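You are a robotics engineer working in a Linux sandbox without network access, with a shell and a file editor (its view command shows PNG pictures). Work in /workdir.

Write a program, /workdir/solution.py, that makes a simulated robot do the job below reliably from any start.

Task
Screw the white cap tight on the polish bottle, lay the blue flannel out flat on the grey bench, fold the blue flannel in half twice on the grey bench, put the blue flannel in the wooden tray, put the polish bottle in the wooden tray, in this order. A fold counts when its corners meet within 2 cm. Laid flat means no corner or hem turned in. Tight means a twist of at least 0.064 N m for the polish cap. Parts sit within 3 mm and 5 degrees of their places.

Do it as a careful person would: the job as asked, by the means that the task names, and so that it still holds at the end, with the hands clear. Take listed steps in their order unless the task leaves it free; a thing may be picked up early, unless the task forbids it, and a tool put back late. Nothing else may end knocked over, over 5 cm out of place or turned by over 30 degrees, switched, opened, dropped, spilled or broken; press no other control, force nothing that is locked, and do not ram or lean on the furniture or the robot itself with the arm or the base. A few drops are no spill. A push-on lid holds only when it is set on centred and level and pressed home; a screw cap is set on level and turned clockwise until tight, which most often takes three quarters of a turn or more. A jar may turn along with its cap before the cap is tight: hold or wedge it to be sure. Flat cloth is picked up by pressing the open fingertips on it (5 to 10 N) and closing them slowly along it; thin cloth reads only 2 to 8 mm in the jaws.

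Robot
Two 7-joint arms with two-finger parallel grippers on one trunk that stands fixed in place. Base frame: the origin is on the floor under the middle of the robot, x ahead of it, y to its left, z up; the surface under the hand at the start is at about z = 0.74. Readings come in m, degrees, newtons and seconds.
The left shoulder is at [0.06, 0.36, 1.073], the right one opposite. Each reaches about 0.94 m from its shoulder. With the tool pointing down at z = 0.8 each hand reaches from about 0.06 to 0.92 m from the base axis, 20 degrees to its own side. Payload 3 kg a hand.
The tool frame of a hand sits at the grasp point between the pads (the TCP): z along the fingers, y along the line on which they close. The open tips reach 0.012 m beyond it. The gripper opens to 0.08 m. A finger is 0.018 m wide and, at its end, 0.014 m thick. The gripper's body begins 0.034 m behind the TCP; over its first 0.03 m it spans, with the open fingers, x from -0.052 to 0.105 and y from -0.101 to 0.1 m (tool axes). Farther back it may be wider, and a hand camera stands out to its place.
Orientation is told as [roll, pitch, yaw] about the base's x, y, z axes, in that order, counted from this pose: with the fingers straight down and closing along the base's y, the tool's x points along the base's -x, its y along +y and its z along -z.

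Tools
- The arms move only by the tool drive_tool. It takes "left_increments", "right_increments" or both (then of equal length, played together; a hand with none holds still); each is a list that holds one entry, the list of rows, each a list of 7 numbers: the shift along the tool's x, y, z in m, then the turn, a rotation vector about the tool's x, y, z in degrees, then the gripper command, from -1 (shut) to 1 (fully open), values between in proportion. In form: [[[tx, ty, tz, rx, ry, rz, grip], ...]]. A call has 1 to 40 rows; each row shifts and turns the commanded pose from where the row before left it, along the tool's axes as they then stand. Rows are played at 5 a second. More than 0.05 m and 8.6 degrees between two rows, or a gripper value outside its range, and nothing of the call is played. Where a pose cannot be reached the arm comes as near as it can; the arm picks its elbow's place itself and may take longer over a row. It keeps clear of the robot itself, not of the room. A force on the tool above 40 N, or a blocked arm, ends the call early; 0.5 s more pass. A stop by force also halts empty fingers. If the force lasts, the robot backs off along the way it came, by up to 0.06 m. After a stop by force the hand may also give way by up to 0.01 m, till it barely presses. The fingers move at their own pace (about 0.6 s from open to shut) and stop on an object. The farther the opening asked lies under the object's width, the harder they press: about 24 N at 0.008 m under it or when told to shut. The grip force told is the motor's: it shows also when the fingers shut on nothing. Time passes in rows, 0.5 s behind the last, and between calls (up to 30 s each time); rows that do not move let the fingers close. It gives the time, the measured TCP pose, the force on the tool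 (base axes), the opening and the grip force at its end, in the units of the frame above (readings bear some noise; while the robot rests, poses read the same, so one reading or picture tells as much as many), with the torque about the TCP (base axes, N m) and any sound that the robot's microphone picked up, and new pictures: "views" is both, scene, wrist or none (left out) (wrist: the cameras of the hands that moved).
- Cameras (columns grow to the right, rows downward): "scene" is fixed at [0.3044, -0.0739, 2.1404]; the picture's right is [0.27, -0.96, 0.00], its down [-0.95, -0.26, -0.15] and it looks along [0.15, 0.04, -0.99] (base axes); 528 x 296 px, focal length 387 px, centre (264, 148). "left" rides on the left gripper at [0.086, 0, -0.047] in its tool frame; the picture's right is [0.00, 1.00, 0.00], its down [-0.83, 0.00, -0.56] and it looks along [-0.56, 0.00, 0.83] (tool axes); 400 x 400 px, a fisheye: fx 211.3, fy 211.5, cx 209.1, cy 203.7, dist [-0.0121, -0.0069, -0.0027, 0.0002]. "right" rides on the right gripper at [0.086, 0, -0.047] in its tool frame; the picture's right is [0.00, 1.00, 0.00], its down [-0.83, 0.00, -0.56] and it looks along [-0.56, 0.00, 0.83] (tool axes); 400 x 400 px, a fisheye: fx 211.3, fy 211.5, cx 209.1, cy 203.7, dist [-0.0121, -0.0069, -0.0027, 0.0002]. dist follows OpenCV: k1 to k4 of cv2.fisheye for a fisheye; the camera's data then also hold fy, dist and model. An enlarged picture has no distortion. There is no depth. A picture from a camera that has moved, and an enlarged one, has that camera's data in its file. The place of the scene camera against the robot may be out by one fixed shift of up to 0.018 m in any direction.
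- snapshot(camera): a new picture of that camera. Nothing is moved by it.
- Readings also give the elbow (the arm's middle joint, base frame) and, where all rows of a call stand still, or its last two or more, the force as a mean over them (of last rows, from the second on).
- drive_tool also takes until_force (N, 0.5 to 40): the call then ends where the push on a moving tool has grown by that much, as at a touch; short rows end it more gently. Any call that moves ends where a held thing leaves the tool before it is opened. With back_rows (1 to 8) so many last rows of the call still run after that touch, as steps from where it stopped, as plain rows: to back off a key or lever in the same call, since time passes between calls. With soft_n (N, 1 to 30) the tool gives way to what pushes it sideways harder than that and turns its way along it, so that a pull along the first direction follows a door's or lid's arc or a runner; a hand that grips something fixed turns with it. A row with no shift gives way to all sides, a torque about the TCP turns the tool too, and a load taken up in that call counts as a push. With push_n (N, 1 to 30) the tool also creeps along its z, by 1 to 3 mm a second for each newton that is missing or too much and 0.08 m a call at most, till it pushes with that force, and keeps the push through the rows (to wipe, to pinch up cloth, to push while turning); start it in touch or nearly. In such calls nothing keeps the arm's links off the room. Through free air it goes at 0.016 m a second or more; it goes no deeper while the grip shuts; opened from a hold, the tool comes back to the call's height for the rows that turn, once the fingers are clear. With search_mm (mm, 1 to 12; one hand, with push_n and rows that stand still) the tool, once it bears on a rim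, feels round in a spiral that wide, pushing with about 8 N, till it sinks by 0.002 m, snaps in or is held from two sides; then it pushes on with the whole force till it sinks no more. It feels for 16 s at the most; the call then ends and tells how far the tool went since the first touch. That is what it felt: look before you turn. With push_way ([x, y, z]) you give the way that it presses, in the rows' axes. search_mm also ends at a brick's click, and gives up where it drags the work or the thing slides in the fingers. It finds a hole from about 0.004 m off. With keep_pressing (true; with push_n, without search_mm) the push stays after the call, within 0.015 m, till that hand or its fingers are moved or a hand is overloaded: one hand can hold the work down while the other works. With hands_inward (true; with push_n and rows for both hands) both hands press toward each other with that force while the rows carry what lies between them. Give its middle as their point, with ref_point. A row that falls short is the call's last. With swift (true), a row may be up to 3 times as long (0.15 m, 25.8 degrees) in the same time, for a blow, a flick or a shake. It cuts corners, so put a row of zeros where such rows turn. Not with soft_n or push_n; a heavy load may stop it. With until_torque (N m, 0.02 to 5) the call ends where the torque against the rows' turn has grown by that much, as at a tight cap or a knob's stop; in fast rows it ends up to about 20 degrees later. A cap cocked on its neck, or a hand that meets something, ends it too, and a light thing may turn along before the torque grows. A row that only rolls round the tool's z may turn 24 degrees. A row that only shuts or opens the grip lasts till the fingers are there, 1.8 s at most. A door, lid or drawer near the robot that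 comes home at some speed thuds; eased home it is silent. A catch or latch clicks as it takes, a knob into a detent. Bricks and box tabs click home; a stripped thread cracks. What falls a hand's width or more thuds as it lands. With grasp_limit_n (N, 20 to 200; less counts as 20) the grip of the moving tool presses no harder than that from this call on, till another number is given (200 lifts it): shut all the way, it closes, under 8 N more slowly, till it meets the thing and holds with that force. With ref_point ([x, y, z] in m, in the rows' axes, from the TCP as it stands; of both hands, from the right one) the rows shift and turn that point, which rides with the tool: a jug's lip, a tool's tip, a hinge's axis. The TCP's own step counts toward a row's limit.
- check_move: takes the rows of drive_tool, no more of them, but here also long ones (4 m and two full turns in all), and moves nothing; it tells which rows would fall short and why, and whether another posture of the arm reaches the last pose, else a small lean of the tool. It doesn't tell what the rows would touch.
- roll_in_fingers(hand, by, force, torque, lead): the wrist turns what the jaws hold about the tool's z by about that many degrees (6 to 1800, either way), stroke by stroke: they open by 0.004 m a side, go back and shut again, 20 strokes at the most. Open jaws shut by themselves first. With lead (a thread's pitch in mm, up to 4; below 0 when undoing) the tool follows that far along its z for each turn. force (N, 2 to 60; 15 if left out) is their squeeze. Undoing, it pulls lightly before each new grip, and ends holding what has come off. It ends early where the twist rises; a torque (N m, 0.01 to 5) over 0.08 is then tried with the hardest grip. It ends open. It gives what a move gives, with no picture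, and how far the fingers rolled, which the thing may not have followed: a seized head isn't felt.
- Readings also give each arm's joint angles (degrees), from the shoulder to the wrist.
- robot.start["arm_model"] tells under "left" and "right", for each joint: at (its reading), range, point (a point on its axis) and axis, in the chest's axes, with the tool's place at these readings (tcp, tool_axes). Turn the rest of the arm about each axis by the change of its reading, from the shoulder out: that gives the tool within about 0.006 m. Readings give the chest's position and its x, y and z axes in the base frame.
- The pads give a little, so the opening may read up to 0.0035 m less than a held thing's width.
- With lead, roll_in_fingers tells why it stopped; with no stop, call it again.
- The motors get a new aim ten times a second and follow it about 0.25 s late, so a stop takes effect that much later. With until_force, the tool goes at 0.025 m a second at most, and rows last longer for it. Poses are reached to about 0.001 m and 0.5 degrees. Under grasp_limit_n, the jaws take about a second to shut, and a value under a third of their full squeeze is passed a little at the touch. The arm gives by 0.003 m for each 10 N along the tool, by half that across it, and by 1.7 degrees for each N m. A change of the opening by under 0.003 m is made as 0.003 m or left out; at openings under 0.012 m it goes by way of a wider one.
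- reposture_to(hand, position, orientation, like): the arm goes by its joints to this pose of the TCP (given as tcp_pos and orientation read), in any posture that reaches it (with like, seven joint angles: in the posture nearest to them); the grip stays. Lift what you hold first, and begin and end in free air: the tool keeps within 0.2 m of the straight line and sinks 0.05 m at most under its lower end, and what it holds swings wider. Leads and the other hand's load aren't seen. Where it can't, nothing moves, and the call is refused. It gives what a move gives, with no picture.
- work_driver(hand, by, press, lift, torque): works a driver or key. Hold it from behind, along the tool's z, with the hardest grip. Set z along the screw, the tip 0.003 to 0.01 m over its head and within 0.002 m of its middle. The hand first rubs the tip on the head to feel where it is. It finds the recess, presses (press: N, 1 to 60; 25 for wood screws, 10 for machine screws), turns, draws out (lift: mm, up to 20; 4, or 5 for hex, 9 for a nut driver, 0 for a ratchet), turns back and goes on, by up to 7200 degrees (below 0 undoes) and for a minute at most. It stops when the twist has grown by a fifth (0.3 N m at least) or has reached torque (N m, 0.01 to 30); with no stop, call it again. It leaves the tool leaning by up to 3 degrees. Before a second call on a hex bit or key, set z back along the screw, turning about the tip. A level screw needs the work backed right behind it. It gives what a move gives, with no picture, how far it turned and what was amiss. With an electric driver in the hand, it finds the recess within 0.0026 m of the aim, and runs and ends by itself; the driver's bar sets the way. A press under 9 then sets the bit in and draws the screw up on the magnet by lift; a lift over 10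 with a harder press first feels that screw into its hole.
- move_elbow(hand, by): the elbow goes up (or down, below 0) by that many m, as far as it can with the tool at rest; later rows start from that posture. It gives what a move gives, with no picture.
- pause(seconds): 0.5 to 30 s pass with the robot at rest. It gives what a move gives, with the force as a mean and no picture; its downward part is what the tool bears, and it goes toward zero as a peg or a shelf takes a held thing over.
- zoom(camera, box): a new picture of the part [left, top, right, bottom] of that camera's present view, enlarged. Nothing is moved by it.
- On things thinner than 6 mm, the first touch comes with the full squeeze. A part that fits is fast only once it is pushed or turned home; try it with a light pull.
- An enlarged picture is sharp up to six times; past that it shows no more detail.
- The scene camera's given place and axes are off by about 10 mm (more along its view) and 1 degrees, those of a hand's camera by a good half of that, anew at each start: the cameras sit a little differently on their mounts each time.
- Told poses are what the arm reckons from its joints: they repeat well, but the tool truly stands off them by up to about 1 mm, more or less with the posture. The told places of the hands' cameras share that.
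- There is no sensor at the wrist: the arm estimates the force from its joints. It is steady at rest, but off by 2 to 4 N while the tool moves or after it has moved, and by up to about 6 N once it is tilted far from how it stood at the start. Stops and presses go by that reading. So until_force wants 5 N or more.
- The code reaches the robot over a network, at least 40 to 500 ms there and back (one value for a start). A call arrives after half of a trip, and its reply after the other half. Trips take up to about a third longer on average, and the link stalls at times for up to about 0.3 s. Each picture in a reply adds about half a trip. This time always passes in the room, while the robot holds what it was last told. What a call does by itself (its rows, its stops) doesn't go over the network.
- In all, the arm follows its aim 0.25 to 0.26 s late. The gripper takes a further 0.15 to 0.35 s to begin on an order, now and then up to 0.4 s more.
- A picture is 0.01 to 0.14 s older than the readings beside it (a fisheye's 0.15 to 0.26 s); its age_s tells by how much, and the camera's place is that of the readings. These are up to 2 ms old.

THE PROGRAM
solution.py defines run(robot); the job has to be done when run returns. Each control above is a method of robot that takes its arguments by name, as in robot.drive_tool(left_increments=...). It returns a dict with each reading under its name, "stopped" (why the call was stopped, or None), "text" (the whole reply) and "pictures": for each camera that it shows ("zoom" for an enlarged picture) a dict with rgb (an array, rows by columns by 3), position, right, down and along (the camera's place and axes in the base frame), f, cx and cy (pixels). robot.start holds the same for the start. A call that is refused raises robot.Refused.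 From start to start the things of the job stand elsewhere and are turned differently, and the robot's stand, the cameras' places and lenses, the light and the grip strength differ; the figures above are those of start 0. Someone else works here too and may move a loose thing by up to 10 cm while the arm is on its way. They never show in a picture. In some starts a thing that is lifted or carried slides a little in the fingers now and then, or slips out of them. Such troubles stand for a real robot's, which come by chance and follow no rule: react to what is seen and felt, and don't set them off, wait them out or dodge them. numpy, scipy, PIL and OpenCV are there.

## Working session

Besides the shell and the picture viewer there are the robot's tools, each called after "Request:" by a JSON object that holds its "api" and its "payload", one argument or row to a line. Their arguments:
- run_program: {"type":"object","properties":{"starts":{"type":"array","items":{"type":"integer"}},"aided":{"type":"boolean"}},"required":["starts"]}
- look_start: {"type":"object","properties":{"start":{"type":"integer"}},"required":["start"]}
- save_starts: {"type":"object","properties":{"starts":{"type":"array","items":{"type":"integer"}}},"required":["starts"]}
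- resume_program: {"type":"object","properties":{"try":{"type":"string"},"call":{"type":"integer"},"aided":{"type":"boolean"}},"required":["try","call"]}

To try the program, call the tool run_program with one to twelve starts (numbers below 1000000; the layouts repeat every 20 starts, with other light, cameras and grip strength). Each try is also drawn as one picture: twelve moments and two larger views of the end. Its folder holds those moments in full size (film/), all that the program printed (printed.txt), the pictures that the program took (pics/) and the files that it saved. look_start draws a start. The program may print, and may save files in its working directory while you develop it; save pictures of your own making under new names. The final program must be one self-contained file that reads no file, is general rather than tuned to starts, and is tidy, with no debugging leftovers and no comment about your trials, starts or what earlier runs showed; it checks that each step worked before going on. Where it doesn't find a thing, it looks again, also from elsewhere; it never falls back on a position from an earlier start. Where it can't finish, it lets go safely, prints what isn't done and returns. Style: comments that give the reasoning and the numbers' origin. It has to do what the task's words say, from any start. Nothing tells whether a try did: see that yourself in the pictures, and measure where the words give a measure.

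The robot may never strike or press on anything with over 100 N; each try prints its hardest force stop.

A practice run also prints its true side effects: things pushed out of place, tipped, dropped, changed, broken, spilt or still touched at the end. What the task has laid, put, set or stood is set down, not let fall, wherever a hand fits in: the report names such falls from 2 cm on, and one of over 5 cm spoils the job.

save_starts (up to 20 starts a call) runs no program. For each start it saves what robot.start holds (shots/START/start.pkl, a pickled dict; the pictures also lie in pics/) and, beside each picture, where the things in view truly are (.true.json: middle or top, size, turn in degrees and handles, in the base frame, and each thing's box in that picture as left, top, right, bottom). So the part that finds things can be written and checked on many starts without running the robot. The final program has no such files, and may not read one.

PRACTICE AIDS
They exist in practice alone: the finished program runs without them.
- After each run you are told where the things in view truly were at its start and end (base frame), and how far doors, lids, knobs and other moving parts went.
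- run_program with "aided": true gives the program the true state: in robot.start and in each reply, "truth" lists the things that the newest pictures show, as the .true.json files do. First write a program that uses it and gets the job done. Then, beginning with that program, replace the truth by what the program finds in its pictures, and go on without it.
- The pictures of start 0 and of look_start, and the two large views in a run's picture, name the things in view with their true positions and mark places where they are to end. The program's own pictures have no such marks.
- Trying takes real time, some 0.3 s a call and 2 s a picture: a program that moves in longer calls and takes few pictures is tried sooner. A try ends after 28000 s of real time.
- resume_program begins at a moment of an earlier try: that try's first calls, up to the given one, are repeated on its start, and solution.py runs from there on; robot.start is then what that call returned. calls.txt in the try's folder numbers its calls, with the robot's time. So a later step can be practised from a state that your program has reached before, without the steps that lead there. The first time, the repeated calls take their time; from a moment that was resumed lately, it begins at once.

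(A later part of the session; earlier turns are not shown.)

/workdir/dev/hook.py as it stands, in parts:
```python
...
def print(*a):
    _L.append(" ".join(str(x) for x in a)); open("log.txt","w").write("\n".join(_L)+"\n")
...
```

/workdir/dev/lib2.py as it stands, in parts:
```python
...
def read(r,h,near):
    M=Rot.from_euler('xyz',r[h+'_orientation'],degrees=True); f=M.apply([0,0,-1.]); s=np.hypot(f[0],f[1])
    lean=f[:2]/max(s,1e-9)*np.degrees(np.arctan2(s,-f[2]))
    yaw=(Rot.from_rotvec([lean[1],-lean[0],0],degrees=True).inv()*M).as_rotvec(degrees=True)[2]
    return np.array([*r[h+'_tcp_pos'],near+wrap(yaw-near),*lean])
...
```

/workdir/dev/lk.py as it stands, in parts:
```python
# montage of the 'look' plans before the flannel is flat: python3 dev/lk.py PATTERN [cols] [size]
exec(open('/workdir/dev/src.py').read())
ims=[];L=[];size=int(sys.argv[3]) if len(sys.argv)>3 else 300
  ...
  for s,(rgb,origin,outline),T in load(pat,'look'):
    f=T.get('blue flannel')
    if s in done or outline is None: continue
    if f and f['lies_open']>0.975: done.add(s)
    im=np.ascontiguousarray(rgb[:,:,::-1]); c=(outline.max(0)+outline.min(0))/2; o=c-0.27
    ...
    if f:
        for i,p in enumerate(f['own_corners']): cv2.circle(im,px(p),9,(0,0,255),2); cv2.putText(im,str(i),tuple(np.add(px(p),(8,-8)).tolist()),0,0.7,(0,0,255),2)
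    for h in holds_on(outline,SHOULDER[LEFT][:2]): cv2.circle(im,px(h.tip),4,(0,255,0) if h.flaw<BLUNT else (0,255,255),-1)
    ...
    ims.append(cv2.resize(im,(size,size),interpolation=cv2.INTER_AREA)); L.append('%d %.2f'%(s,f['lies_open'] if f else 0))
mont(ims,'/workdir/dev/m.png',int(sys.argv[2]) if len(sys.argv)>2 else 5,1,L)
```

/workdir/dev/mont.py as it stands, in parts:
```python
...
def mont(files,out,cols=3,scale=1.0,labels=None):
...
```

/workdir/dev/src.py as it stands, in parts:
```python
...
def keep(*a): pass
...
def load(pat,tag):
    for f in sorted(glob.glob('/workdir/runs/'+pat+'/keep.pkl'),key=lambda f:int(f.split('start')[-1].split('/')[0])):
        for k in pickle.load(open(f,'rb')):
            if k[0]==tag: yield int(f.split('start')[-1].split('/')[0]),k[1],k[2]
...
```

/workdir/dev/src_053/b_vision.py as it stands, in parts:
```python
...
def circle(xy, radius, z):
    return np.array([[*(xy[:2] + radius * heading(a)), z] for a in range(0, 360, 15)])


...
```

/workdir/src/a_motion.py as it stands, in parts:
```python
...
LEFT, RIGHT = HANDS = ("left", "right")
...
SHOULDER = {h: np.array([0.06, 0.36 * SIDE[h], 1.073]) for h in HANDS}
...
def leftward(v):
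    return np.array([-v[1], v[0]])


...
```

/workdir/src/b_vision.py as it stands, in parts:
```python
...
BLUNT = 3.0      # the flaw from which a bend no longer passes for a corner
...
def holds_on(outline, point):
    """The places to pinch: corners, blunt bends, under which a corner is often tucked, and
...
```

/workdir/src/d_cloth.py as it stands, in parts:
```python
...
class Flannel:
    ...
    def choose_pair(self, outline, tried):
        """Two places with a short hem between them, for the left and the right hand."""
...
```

```bash
cd /workdir; cat dev/src.py; cat > /tmp/h.py <<'E'
exec(open('/workdir/dev/src.py').read())
best={}
for pat in ['031*','032*','033*','034*','040*','060*','076*']:
  done=set()
  try:
   for s,(rgb,origin,outline),T in load(pat,'look'):
    f=T.get('blue flannel')
    if s in done or outline is None or not f: continue
    done.add(s)
    if f['lies_open']<0.36: best[s%20]=(s,rgb,origin,outline,f)
  except Exception as e: print(pat,e)
ims=[];L=[]
for k in sorted(best):
    s,rgb,origin,outline,f=best[k]
    im=np.ascontiguousarray(rgb[:,:,::-1]); c=(outline.max(0)+outline.min(0))/2; o=c-0.17
    im=cv2.warpAffine(im,np.c_[np.eye(2),(origin-o)*1000],(340,340)); im=np.clip(im*1.4,0,255).astype('u1')
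    im=np.ascontiguousarray(im.transpose(1,0,2)[::-1,::-1]); px=lambda p:(int(340-(p[1]-o[1])*1000),int(340-(p[0]-o[0])*1000))
    for i,p in enumerate(f['own_corners']): cv2.circle(im,px(p),9,(0,0,255),1); cv2.putText(im,'%d:%d'%(i,1000*p[2]-740),tuple(np.add(px(p),(8,-8)).tolist()),0,0.45,(0,0,255),1)
    for h in holds_on(outline,SHOULDER[LEFT][:2]): cv2.circle(im,px(h.tip),3,(0,255,0) if h.flaw<BLUNT else (0,255,255),-1)
    F=Flannel.__new__(Flannel); a,b=F.choose_pair(outline,[]); cv2.arrowedLine(im,px(a.tip),px(b.tip),(255,255,255),1,tipLength=0.04)
    ims.append(im); L.append('%d (%d)'%(k,s))
mont(ims,'/workdir/dev/m.png',5,1,L)
E
python3 /tmp/h.py
```

```text
import glob
for f in sorted(glob.glob('/workdir/src/*.py')): exec(open(f).read())
def keep(*a): pass
import pickle,sys; sys.path.insert(0,'/workdir/dev'); from mont import mont
def load(pat,tag):
    for f in sorted(glob.glob('/workdir/runs/'+pat+'/keep.pkl'),key=lambda f:int(f.split('start')[-1].split('/')[0])):
        for k in pickle.load(open(f,'rb')):
            if k[0]==tag: yield int(f.split('start')[-1].split('/')[0]),k[1],k[2]
def top(plan): return np.ascontiguousarray(np.clip(plan.rgb,0,255).astype('u1')[:,:,::-1].transpose(1,0,2)[::-1,::-1])
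```

View /workdir/dev/m.png

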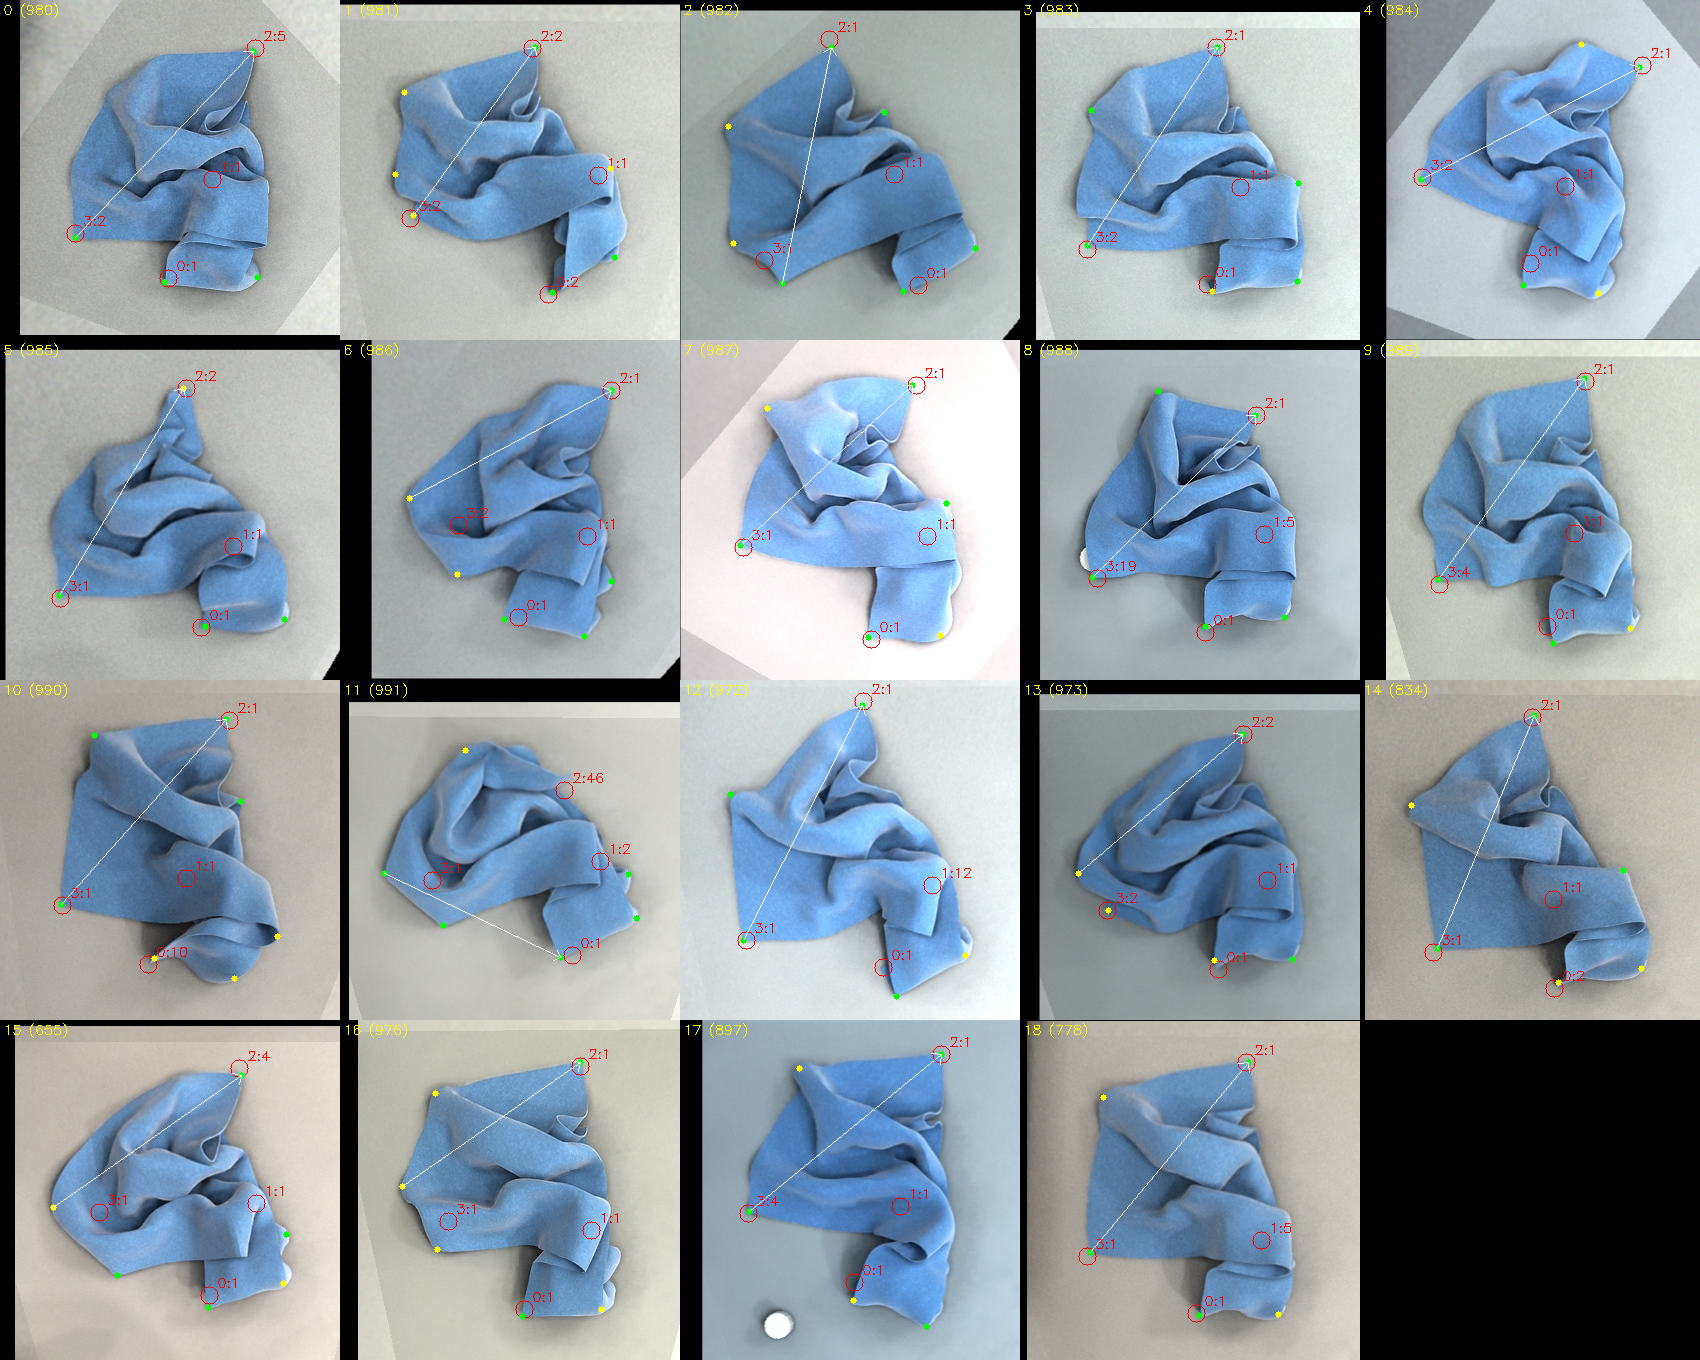

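```bash
cd /workdir; for d in runs/03[2-4]* runs/040* runs/05[0-5]*; do [ -f $d/keep.pkl ] && echo $d L$(( ${d##*start} % 20 )) $(grep -h "^apart\|^# trouble\|^S look\|^S flat" $d/log.txt | sed 's/S look \[\[.*\]\] \([0-9.]*\).*/\1/; s/apart \(.....\).*/(\1)/; s/S flat.*/FLAT/; s/# trouble.*/T/' | tr '\n' ' ' | sed 's/FLAT.*/FLAT/'); done | cut -c6-150; python3 dev/lk.py 060_start973,060_start971 5 300
```

```text
033_start249 L9 0.3 0.3 (0.287) 0.45 0.54 (0.235) 0.73 (0.242) 0.68
033_start274 L14 0.3 (0.258) 1.0 FLAT
033_start290 L10 0.29 0.45 (0.263) 0.99 FLAT
033_start307 L7 0.28 0.5 (0.261) 0.99 FLAT
033_start324 L4 0.27 (0.263) 0.98 FLAT
033_start353 L13 0.26 (0.229) 0.96 0.98 FLAT
033_start378 L18 0.3 0.38 (0.261) 0.94 (0.266) 0.35
033_start392 L12 0.31 0.58 (0.241) 0.86 1.0 1.0
033_start403 L3 0.29 (0.259) 0.99 0.99
033_start437 L17 0.3 (0.253) 0.97 FLAT
033_start456 L16 0.3 0.44 (0.229) 0.62 0.98 1.0 1.0
033_start465 L5 0.26 (0.256) 0.98 FLAT
034_start494 L14 0.3 (0.268) 0.99 FLAT
034_start517 L17 0.3 (0.258) 0.98 FLAT
034_start525 L5 0.26 (0.236) 0.94 0.97 FLAT
034_start544 L4 0.27 (0.255) 0.97 0.96 0.96 0.96 (0.348) 0.98 (0.256)
034_start567 L7 0.28 0.56 (0.241) 0.99 FLAT
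034_start590 L10 0.29 0.45 (0.251) 0.98 FLAT
034_start613 L13 0.26 (0.213) 0.78 (0.320) 0.97 (0.264) 0.99 0.99 0.89 (0.345)
034_start626 L6 0.27 0.34 T 0.28 T 0.17 T 0.21 T 0.21
034_start655 L15 0.29 (0.221) 0.84 T 0.55 T 0.56 0.56 T 0.43 (0.273)
034_start661 L1 0.26 0.38 (0.262) 0.98 FLAT
034_start682 L2 0.3 0.38 (0.231) 0.95 0.69 0.71 0.72
034_start700 L0 0.3 (0.248) 0.94 0.97 FLAT
040_start730 L10 0.29 0.45 (0.256) 0.99 FLAT
040_start749 L9 0.3 (0.254) 0.98 0.99 FLAT
040_start778 L18 0.3 0.37 (0.252) 0.99 0.99 FLAT
040_start785 L5 0.26 (0.232) 0.93 0.96 FLAT
040_start803 L3 0.29 (0.261) 0.99 0.99 FLAT
040_start834 L14 0.3 (0.255) 0.98 FLAT
040_start847 L7 0.28 0.49 (0.264) 0.99 FLAT
040_start862 L2 0.3 0.45 (0.269) 0.98 T 0.71 T 0.49 (0.352) 0.63 (0.241)
040_start897 L17 0.3 (0.256) 0.98 FLAT
040_start901 L1 0.26 0.37 (0.229) 0.93 0.94 0.95 0.94
040_start932 L12 0.31 0.56 (0.249) 0.9 0.99 FLAT
040_start956 L16 0.3 0.44 (0.243) 0.62 0.99 (0.339) 0.89 0.88 (0.258)
051_start290 L10
052_start290 L10
053_start290 L10
054_start290 L10
055_start290 L10
```

View /workdir/dev/m.png

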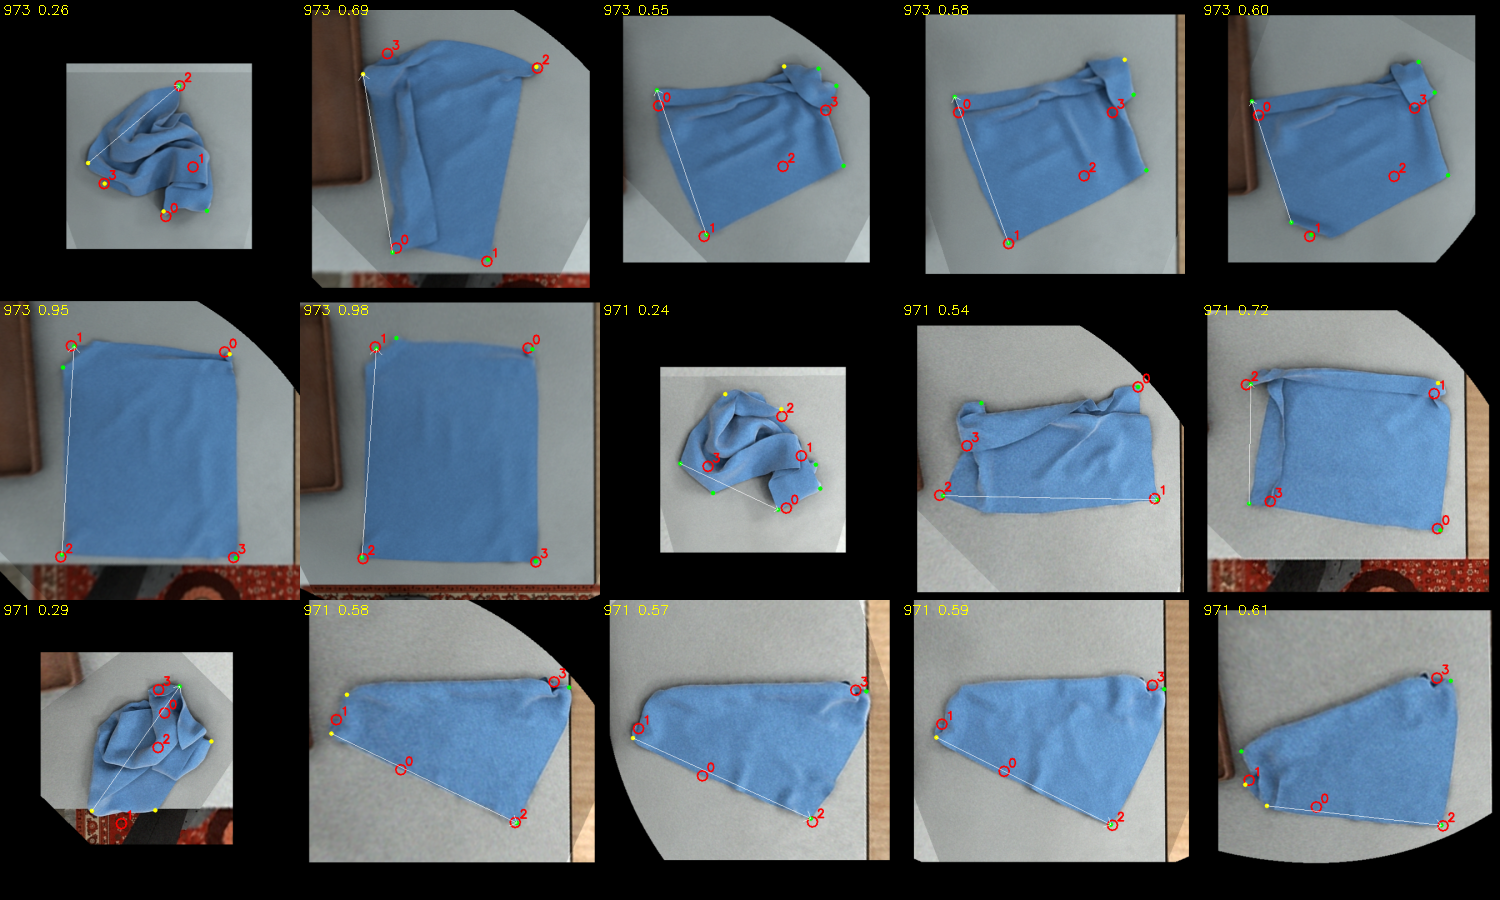

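```bash
cd /workdir; cat > /tmp/ds.py <<'E'
exec(open('/workdir/dev/src.py').read())
D=[];seen=set()
for f in sorted(glob.glob('/workdir/runs/*/keep.pkl')):
    try: K=pickle.load(open(f,'rb'))
    except Exception as e: continue
    flat=False
    for k in K:
        if k[0]!='look' or k[1][2] is None: continue
        t=k[2].get('blue flannel')
        if not t or flat: continue
        rgb,origin,outline=k[1]; C=np.array(t['own_corners'])
        d=np.linalg.norm(C[:,None]-C[None],axis=-1)
        if t['lies_open']>0.975: flat=True
        key=(tuple(np.round(C[:,:2].ravel(),3)),f.split('start')[-1])
        if key in seen: continue
        seen.add(key); D.append((f.split('/')[-2],rgb,origin,outline,C,t['lies_open']))
pickle.dump(D,open('/tmp/looks.pkl','wb')); print(len(D),sum(d[5]<0.36 for d in D),sum(0.36<=d[5]<0.9 for d in D))
import collections; print(collections.Counter(d[0][:3] for d in D))
E
python3 /tmp/ds.py
cat > /tmp/c.py <<'E'
exec(open('/workdir/dev/src.py').read())
D=pickle.load(open('/tmp/looks.pkl','rb')); T=[];Fa=[]
for name,rgb,origin,outline,C,op in D:
    if op>0.9: continue
    for h in holds_on(outline,SHOULDER[LEFT][:2]):
        if h.flaw>=BLUNT: continue
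        d=np.linalg.norm(C[:,:2]-h.tip,axis=1).min()
        w=h.way; l=leftward(w); M=np.c_[l*0.5,w*0.5,(h.tip-origin)*1000-l*40-w*20]
        im=cv2.warpAffine(rgb[:,:,::-1],M,(160,160),flags=cv2.WARP_INVERSE_MAP|cv2.INTER_CUBIC); im=np.clip(im*(170/np.percentile(im[:20],70)),0,255).astype('u1')
        (T if d<0.010 else Fa if d>0.02 else []).append((im,'%.1f %d'%(h.flaw,1000*d)))
print(len(T),len(Fa)); r=np.random.default_rng(0)
S=[T[i] for i in r.choice(len(T),30,False)]+[Fa[i] for i in r.choice(len(Fa),40,False)]
mont([s[0] for s in S],'/workdir/dev/m.png',10,1,[s[1] for s in S])
E
python3 /tmp/c.py
```

```text
414 189 89
Counter({'076': 68, '034': 53, '060': 51, '033': 40, '040': 39, '031': 35, '026': 18, '028': 15, '027': 12, '029': 12, '022': 8, '020': 7, '025': 7, '023': 6, '035': 4, '055': 4, '075': 4, '039': 3, '061': 3, '056': 2, '077': 2, '078': 2, '037': 1, '038': 1, '049': 1, '051': 1, '057': 1, '058': 1, '059': 1, '063': 1, '064': 1, '065': 1, '066': 1, '067': 1, '068': 1, '069': 1, '070': 1, '072': 1, '073': 1, '074': 1, '079': 1})
478 518/tmp/c.py:9: RuntimeWarning: divide by zero encountered in scalar divide
  im=cv2.warpAffine(rgb[:,:,::-1],M,(160,160),flags=cv2.WARP_INVERSE_MAP|cv2.INTER_CUBIC); im=np.clip(im*(170/np.percentile(im[:20],70)),0,255).astype('u1')
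/tmp/c.py:9: RuntimeWarning: invalid value encountered in multiply
  im=cv2.warpAffine(rgb[:,:,::-1],M,(160,160),flags=cv2.WARP_INVERSE_MAP|cv2.INTER_CUBIC); im=np.clip(im*(170/np.percentile(im[:20],70)),0,255).astype('u1')
/tmp/c.py:9: RuntimeWarning: invalid value encountered in cast
  im=cv2.warpAffine(rgb[:,:,::-1],M,(160,160),flags=cv2.WARP_INVERSE_MAP|cv2.INTER_CUBIC); im=np.clip(im*(170/np.percentile(im[:20],70)),0,255).astype('u1')
```

View /workdir/dev/m.png

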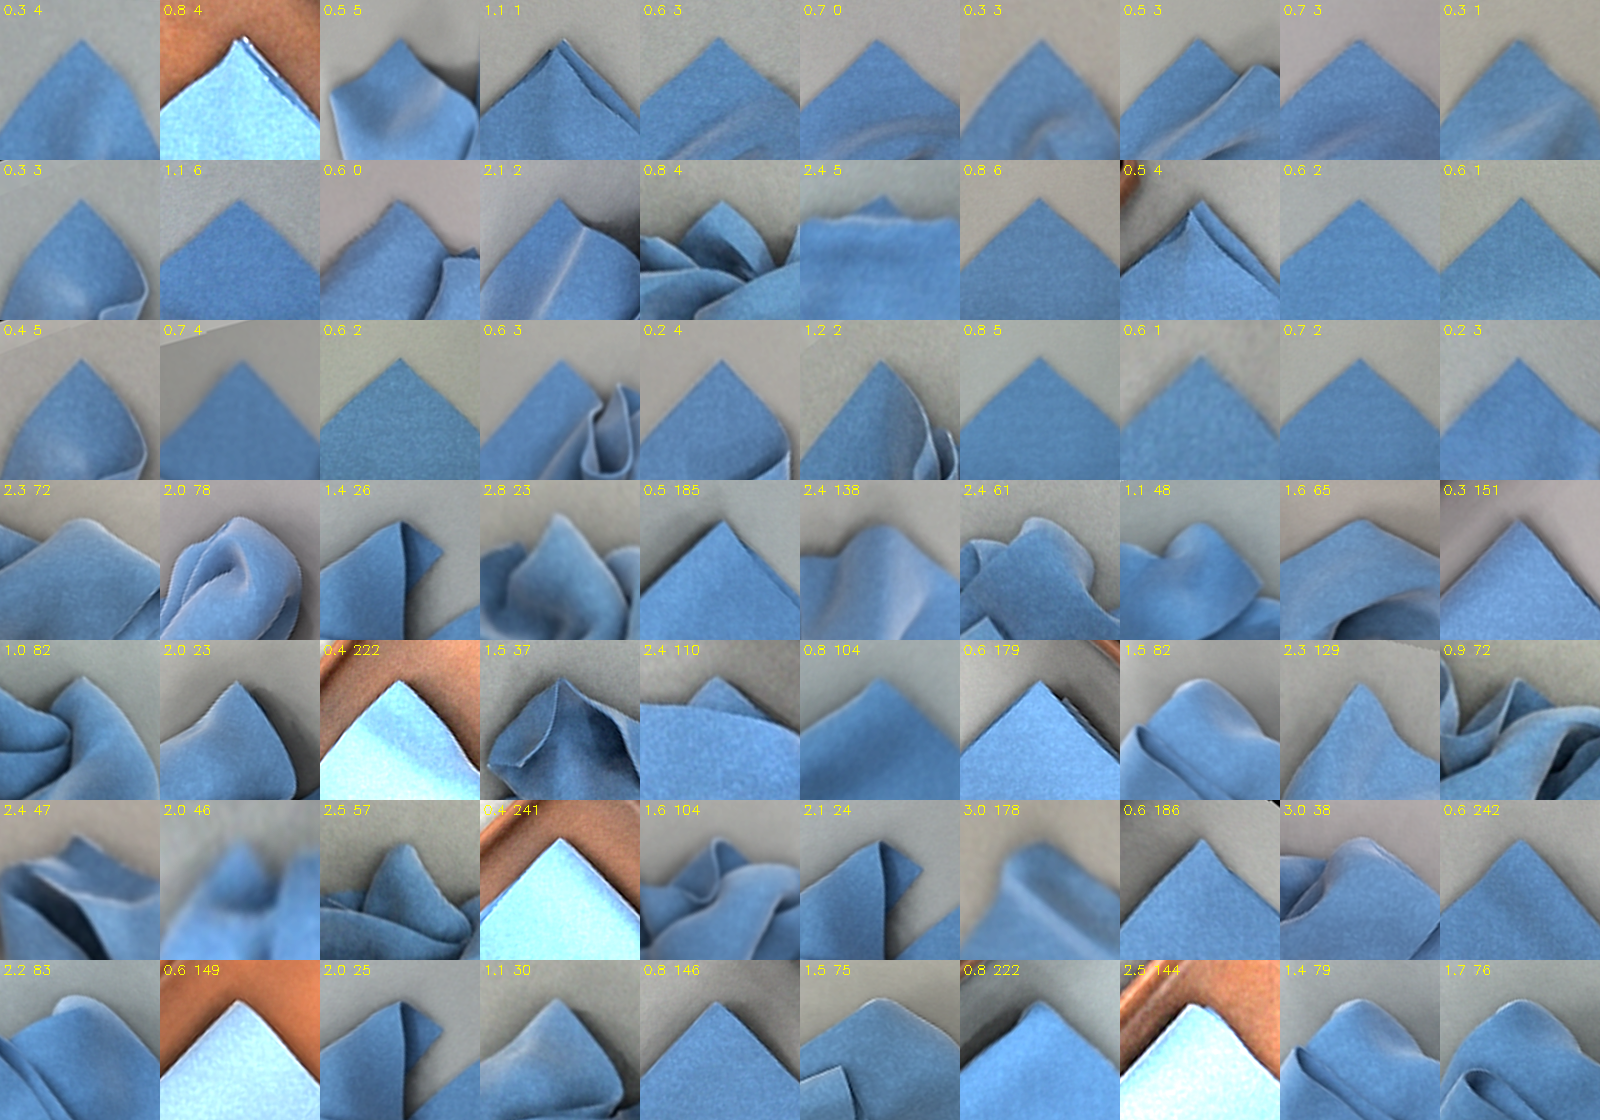

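```bash
cd /workdir; ls; ls dev src; wc -l src/*.py; cat dev/exp.py
```

```text
dev
pics
runs
shots
solution.py
src
start0
dev:
acc.py
ba.py
box.py
cal.py
cl.py
cor.py
end.py
exp.py
exp029.py
exp030.py
exp034.py
exp040.py
exp043.py
exp044.py
exp048.py
exp_cap.py
exp_fold_conv.py
exp_full.py
exp_mid1.py
flat9.py
fs.py
fs2.py
fs3.py
hook.py
keeps.py
lay.py
lib0.py
lib1.py
lib2.py
lk.py
looks.pkl
looks.py
looks_all.py
m.png
m2.png
mk.sh
mock.py
mont.py
names.py
ov.py
ov0.png
ov1.png
pair.py
pm.py
site0.py
src.py
src_031
src_033
src_034
src_040
src_053
src_060
src_061
st.py
t1.py
t10.py
t11.py
t12.py
t13.py
t14.py
t15.py
t2.py
t20.py
t21.py
t22.py
t23.py
t24.py
t25.py
t26.py
t3.py
t4.py
t5.py
t6.py
t7.py
t8.py
t9.py
var.py
vis.py
wm.py

src:
a_motion.py
b_vision.py
c_eyes.py
d_cloth.py
e_bottle.py
f_job.py
  206 src/a_motion.py
  396 src/b_vision.py
   96 src/c_eyes.py
  573 src/d_cloth.py
  338 src/e_bottle.py
   29 src/f_job.py
 1638 total
def by_side(F,sheet,span,tilt,push,high,far,out=0.005):
    arms,site=F.arms,F.site; tray=site.tray; left=sheet.left
    edge=edge_along(sheet.outline,sheet.middle,left); held=span-out
    along=SHORT/4+0.025-TRAY[0]/2
    end=pose(tray.at(along,far),0.776,bearing(tray.along)); hand=RIGHT
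    above=pose(edge-(span/2-out)*left,0.82,bearing(sheet.ahead),-tilt*left)
    arms.must({hand:[(moved(arms.pose[hand],z=max(arms.pose[hand][2],0.93)),span),moved(above,z=0.93),above]},turn=8.4,look=True)
    seen=edge_along(F.close_look(hand,edge,BENCH+0.005),sheet.middle,left)
    F.press(hand,moved(above,seen-edge,z=0.77))
    here,count=arms.pose[hand],round(span/0.005)
    arms.go({hand:[None]+[(None,w) for w in np.linspace(span,0,count+1)]+[None]*2},push_n=push)
    arms.must({hand:[moved(arms.pose[hand],up=0.02,lean=(0,0))]},look=True); cloth('scoop')
    here=arms.pose[hand]
    arms.must({hand:[moved(here,0.02*left,z=high),moved(end,-0.08*tray.across,z=high)]},step=0.012,look=True); cloth('d80')
    for b,z in ((0.05,high),(0.02,high),(0.008,high-0.015)):
        arms.must({hand:[moved(end,-b*tray.across,z=z)]},step=0.012,look=True); cloth('d%d'%(1000*b))
    arms.must({hand:[end]},step=0.012,look=True); cloth('down')
    arms.must({hand:[(None,0.02)]*3+[moved(end,z=0.83)]},step=0.015,look=True); cloth('open')
    F.middle=tray.at(along,0)
def run(robot):
    arms,eyes,site,F=sandbox(robot,L290); n=RUN()
    try:
        F.middle,F.radius=np.array([0.49,-0.27]),0.15
        sheet=report(F,'fold2'); tray=site.tray
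        v={78:(0.044,5,8,0.82,0.08),79:(0.036,6,8,0.85,0.085)}.get(n,(0.044,5,8,0.82,0.08)); print('# variant',v)
        F.slide(sheet,tray.at(SHORT/4+0.025-TRAY[0]/2,-TRAY[1]/2-0.05-LONG/4),wrap(bearing(tray.across)-bearing(-sheet.ahead)))
        sheet=report(F,'slid')
        by_side(F,sheet,*v)
        report(F,'tray')
    except Failed as e: print('FAILED',e)
```

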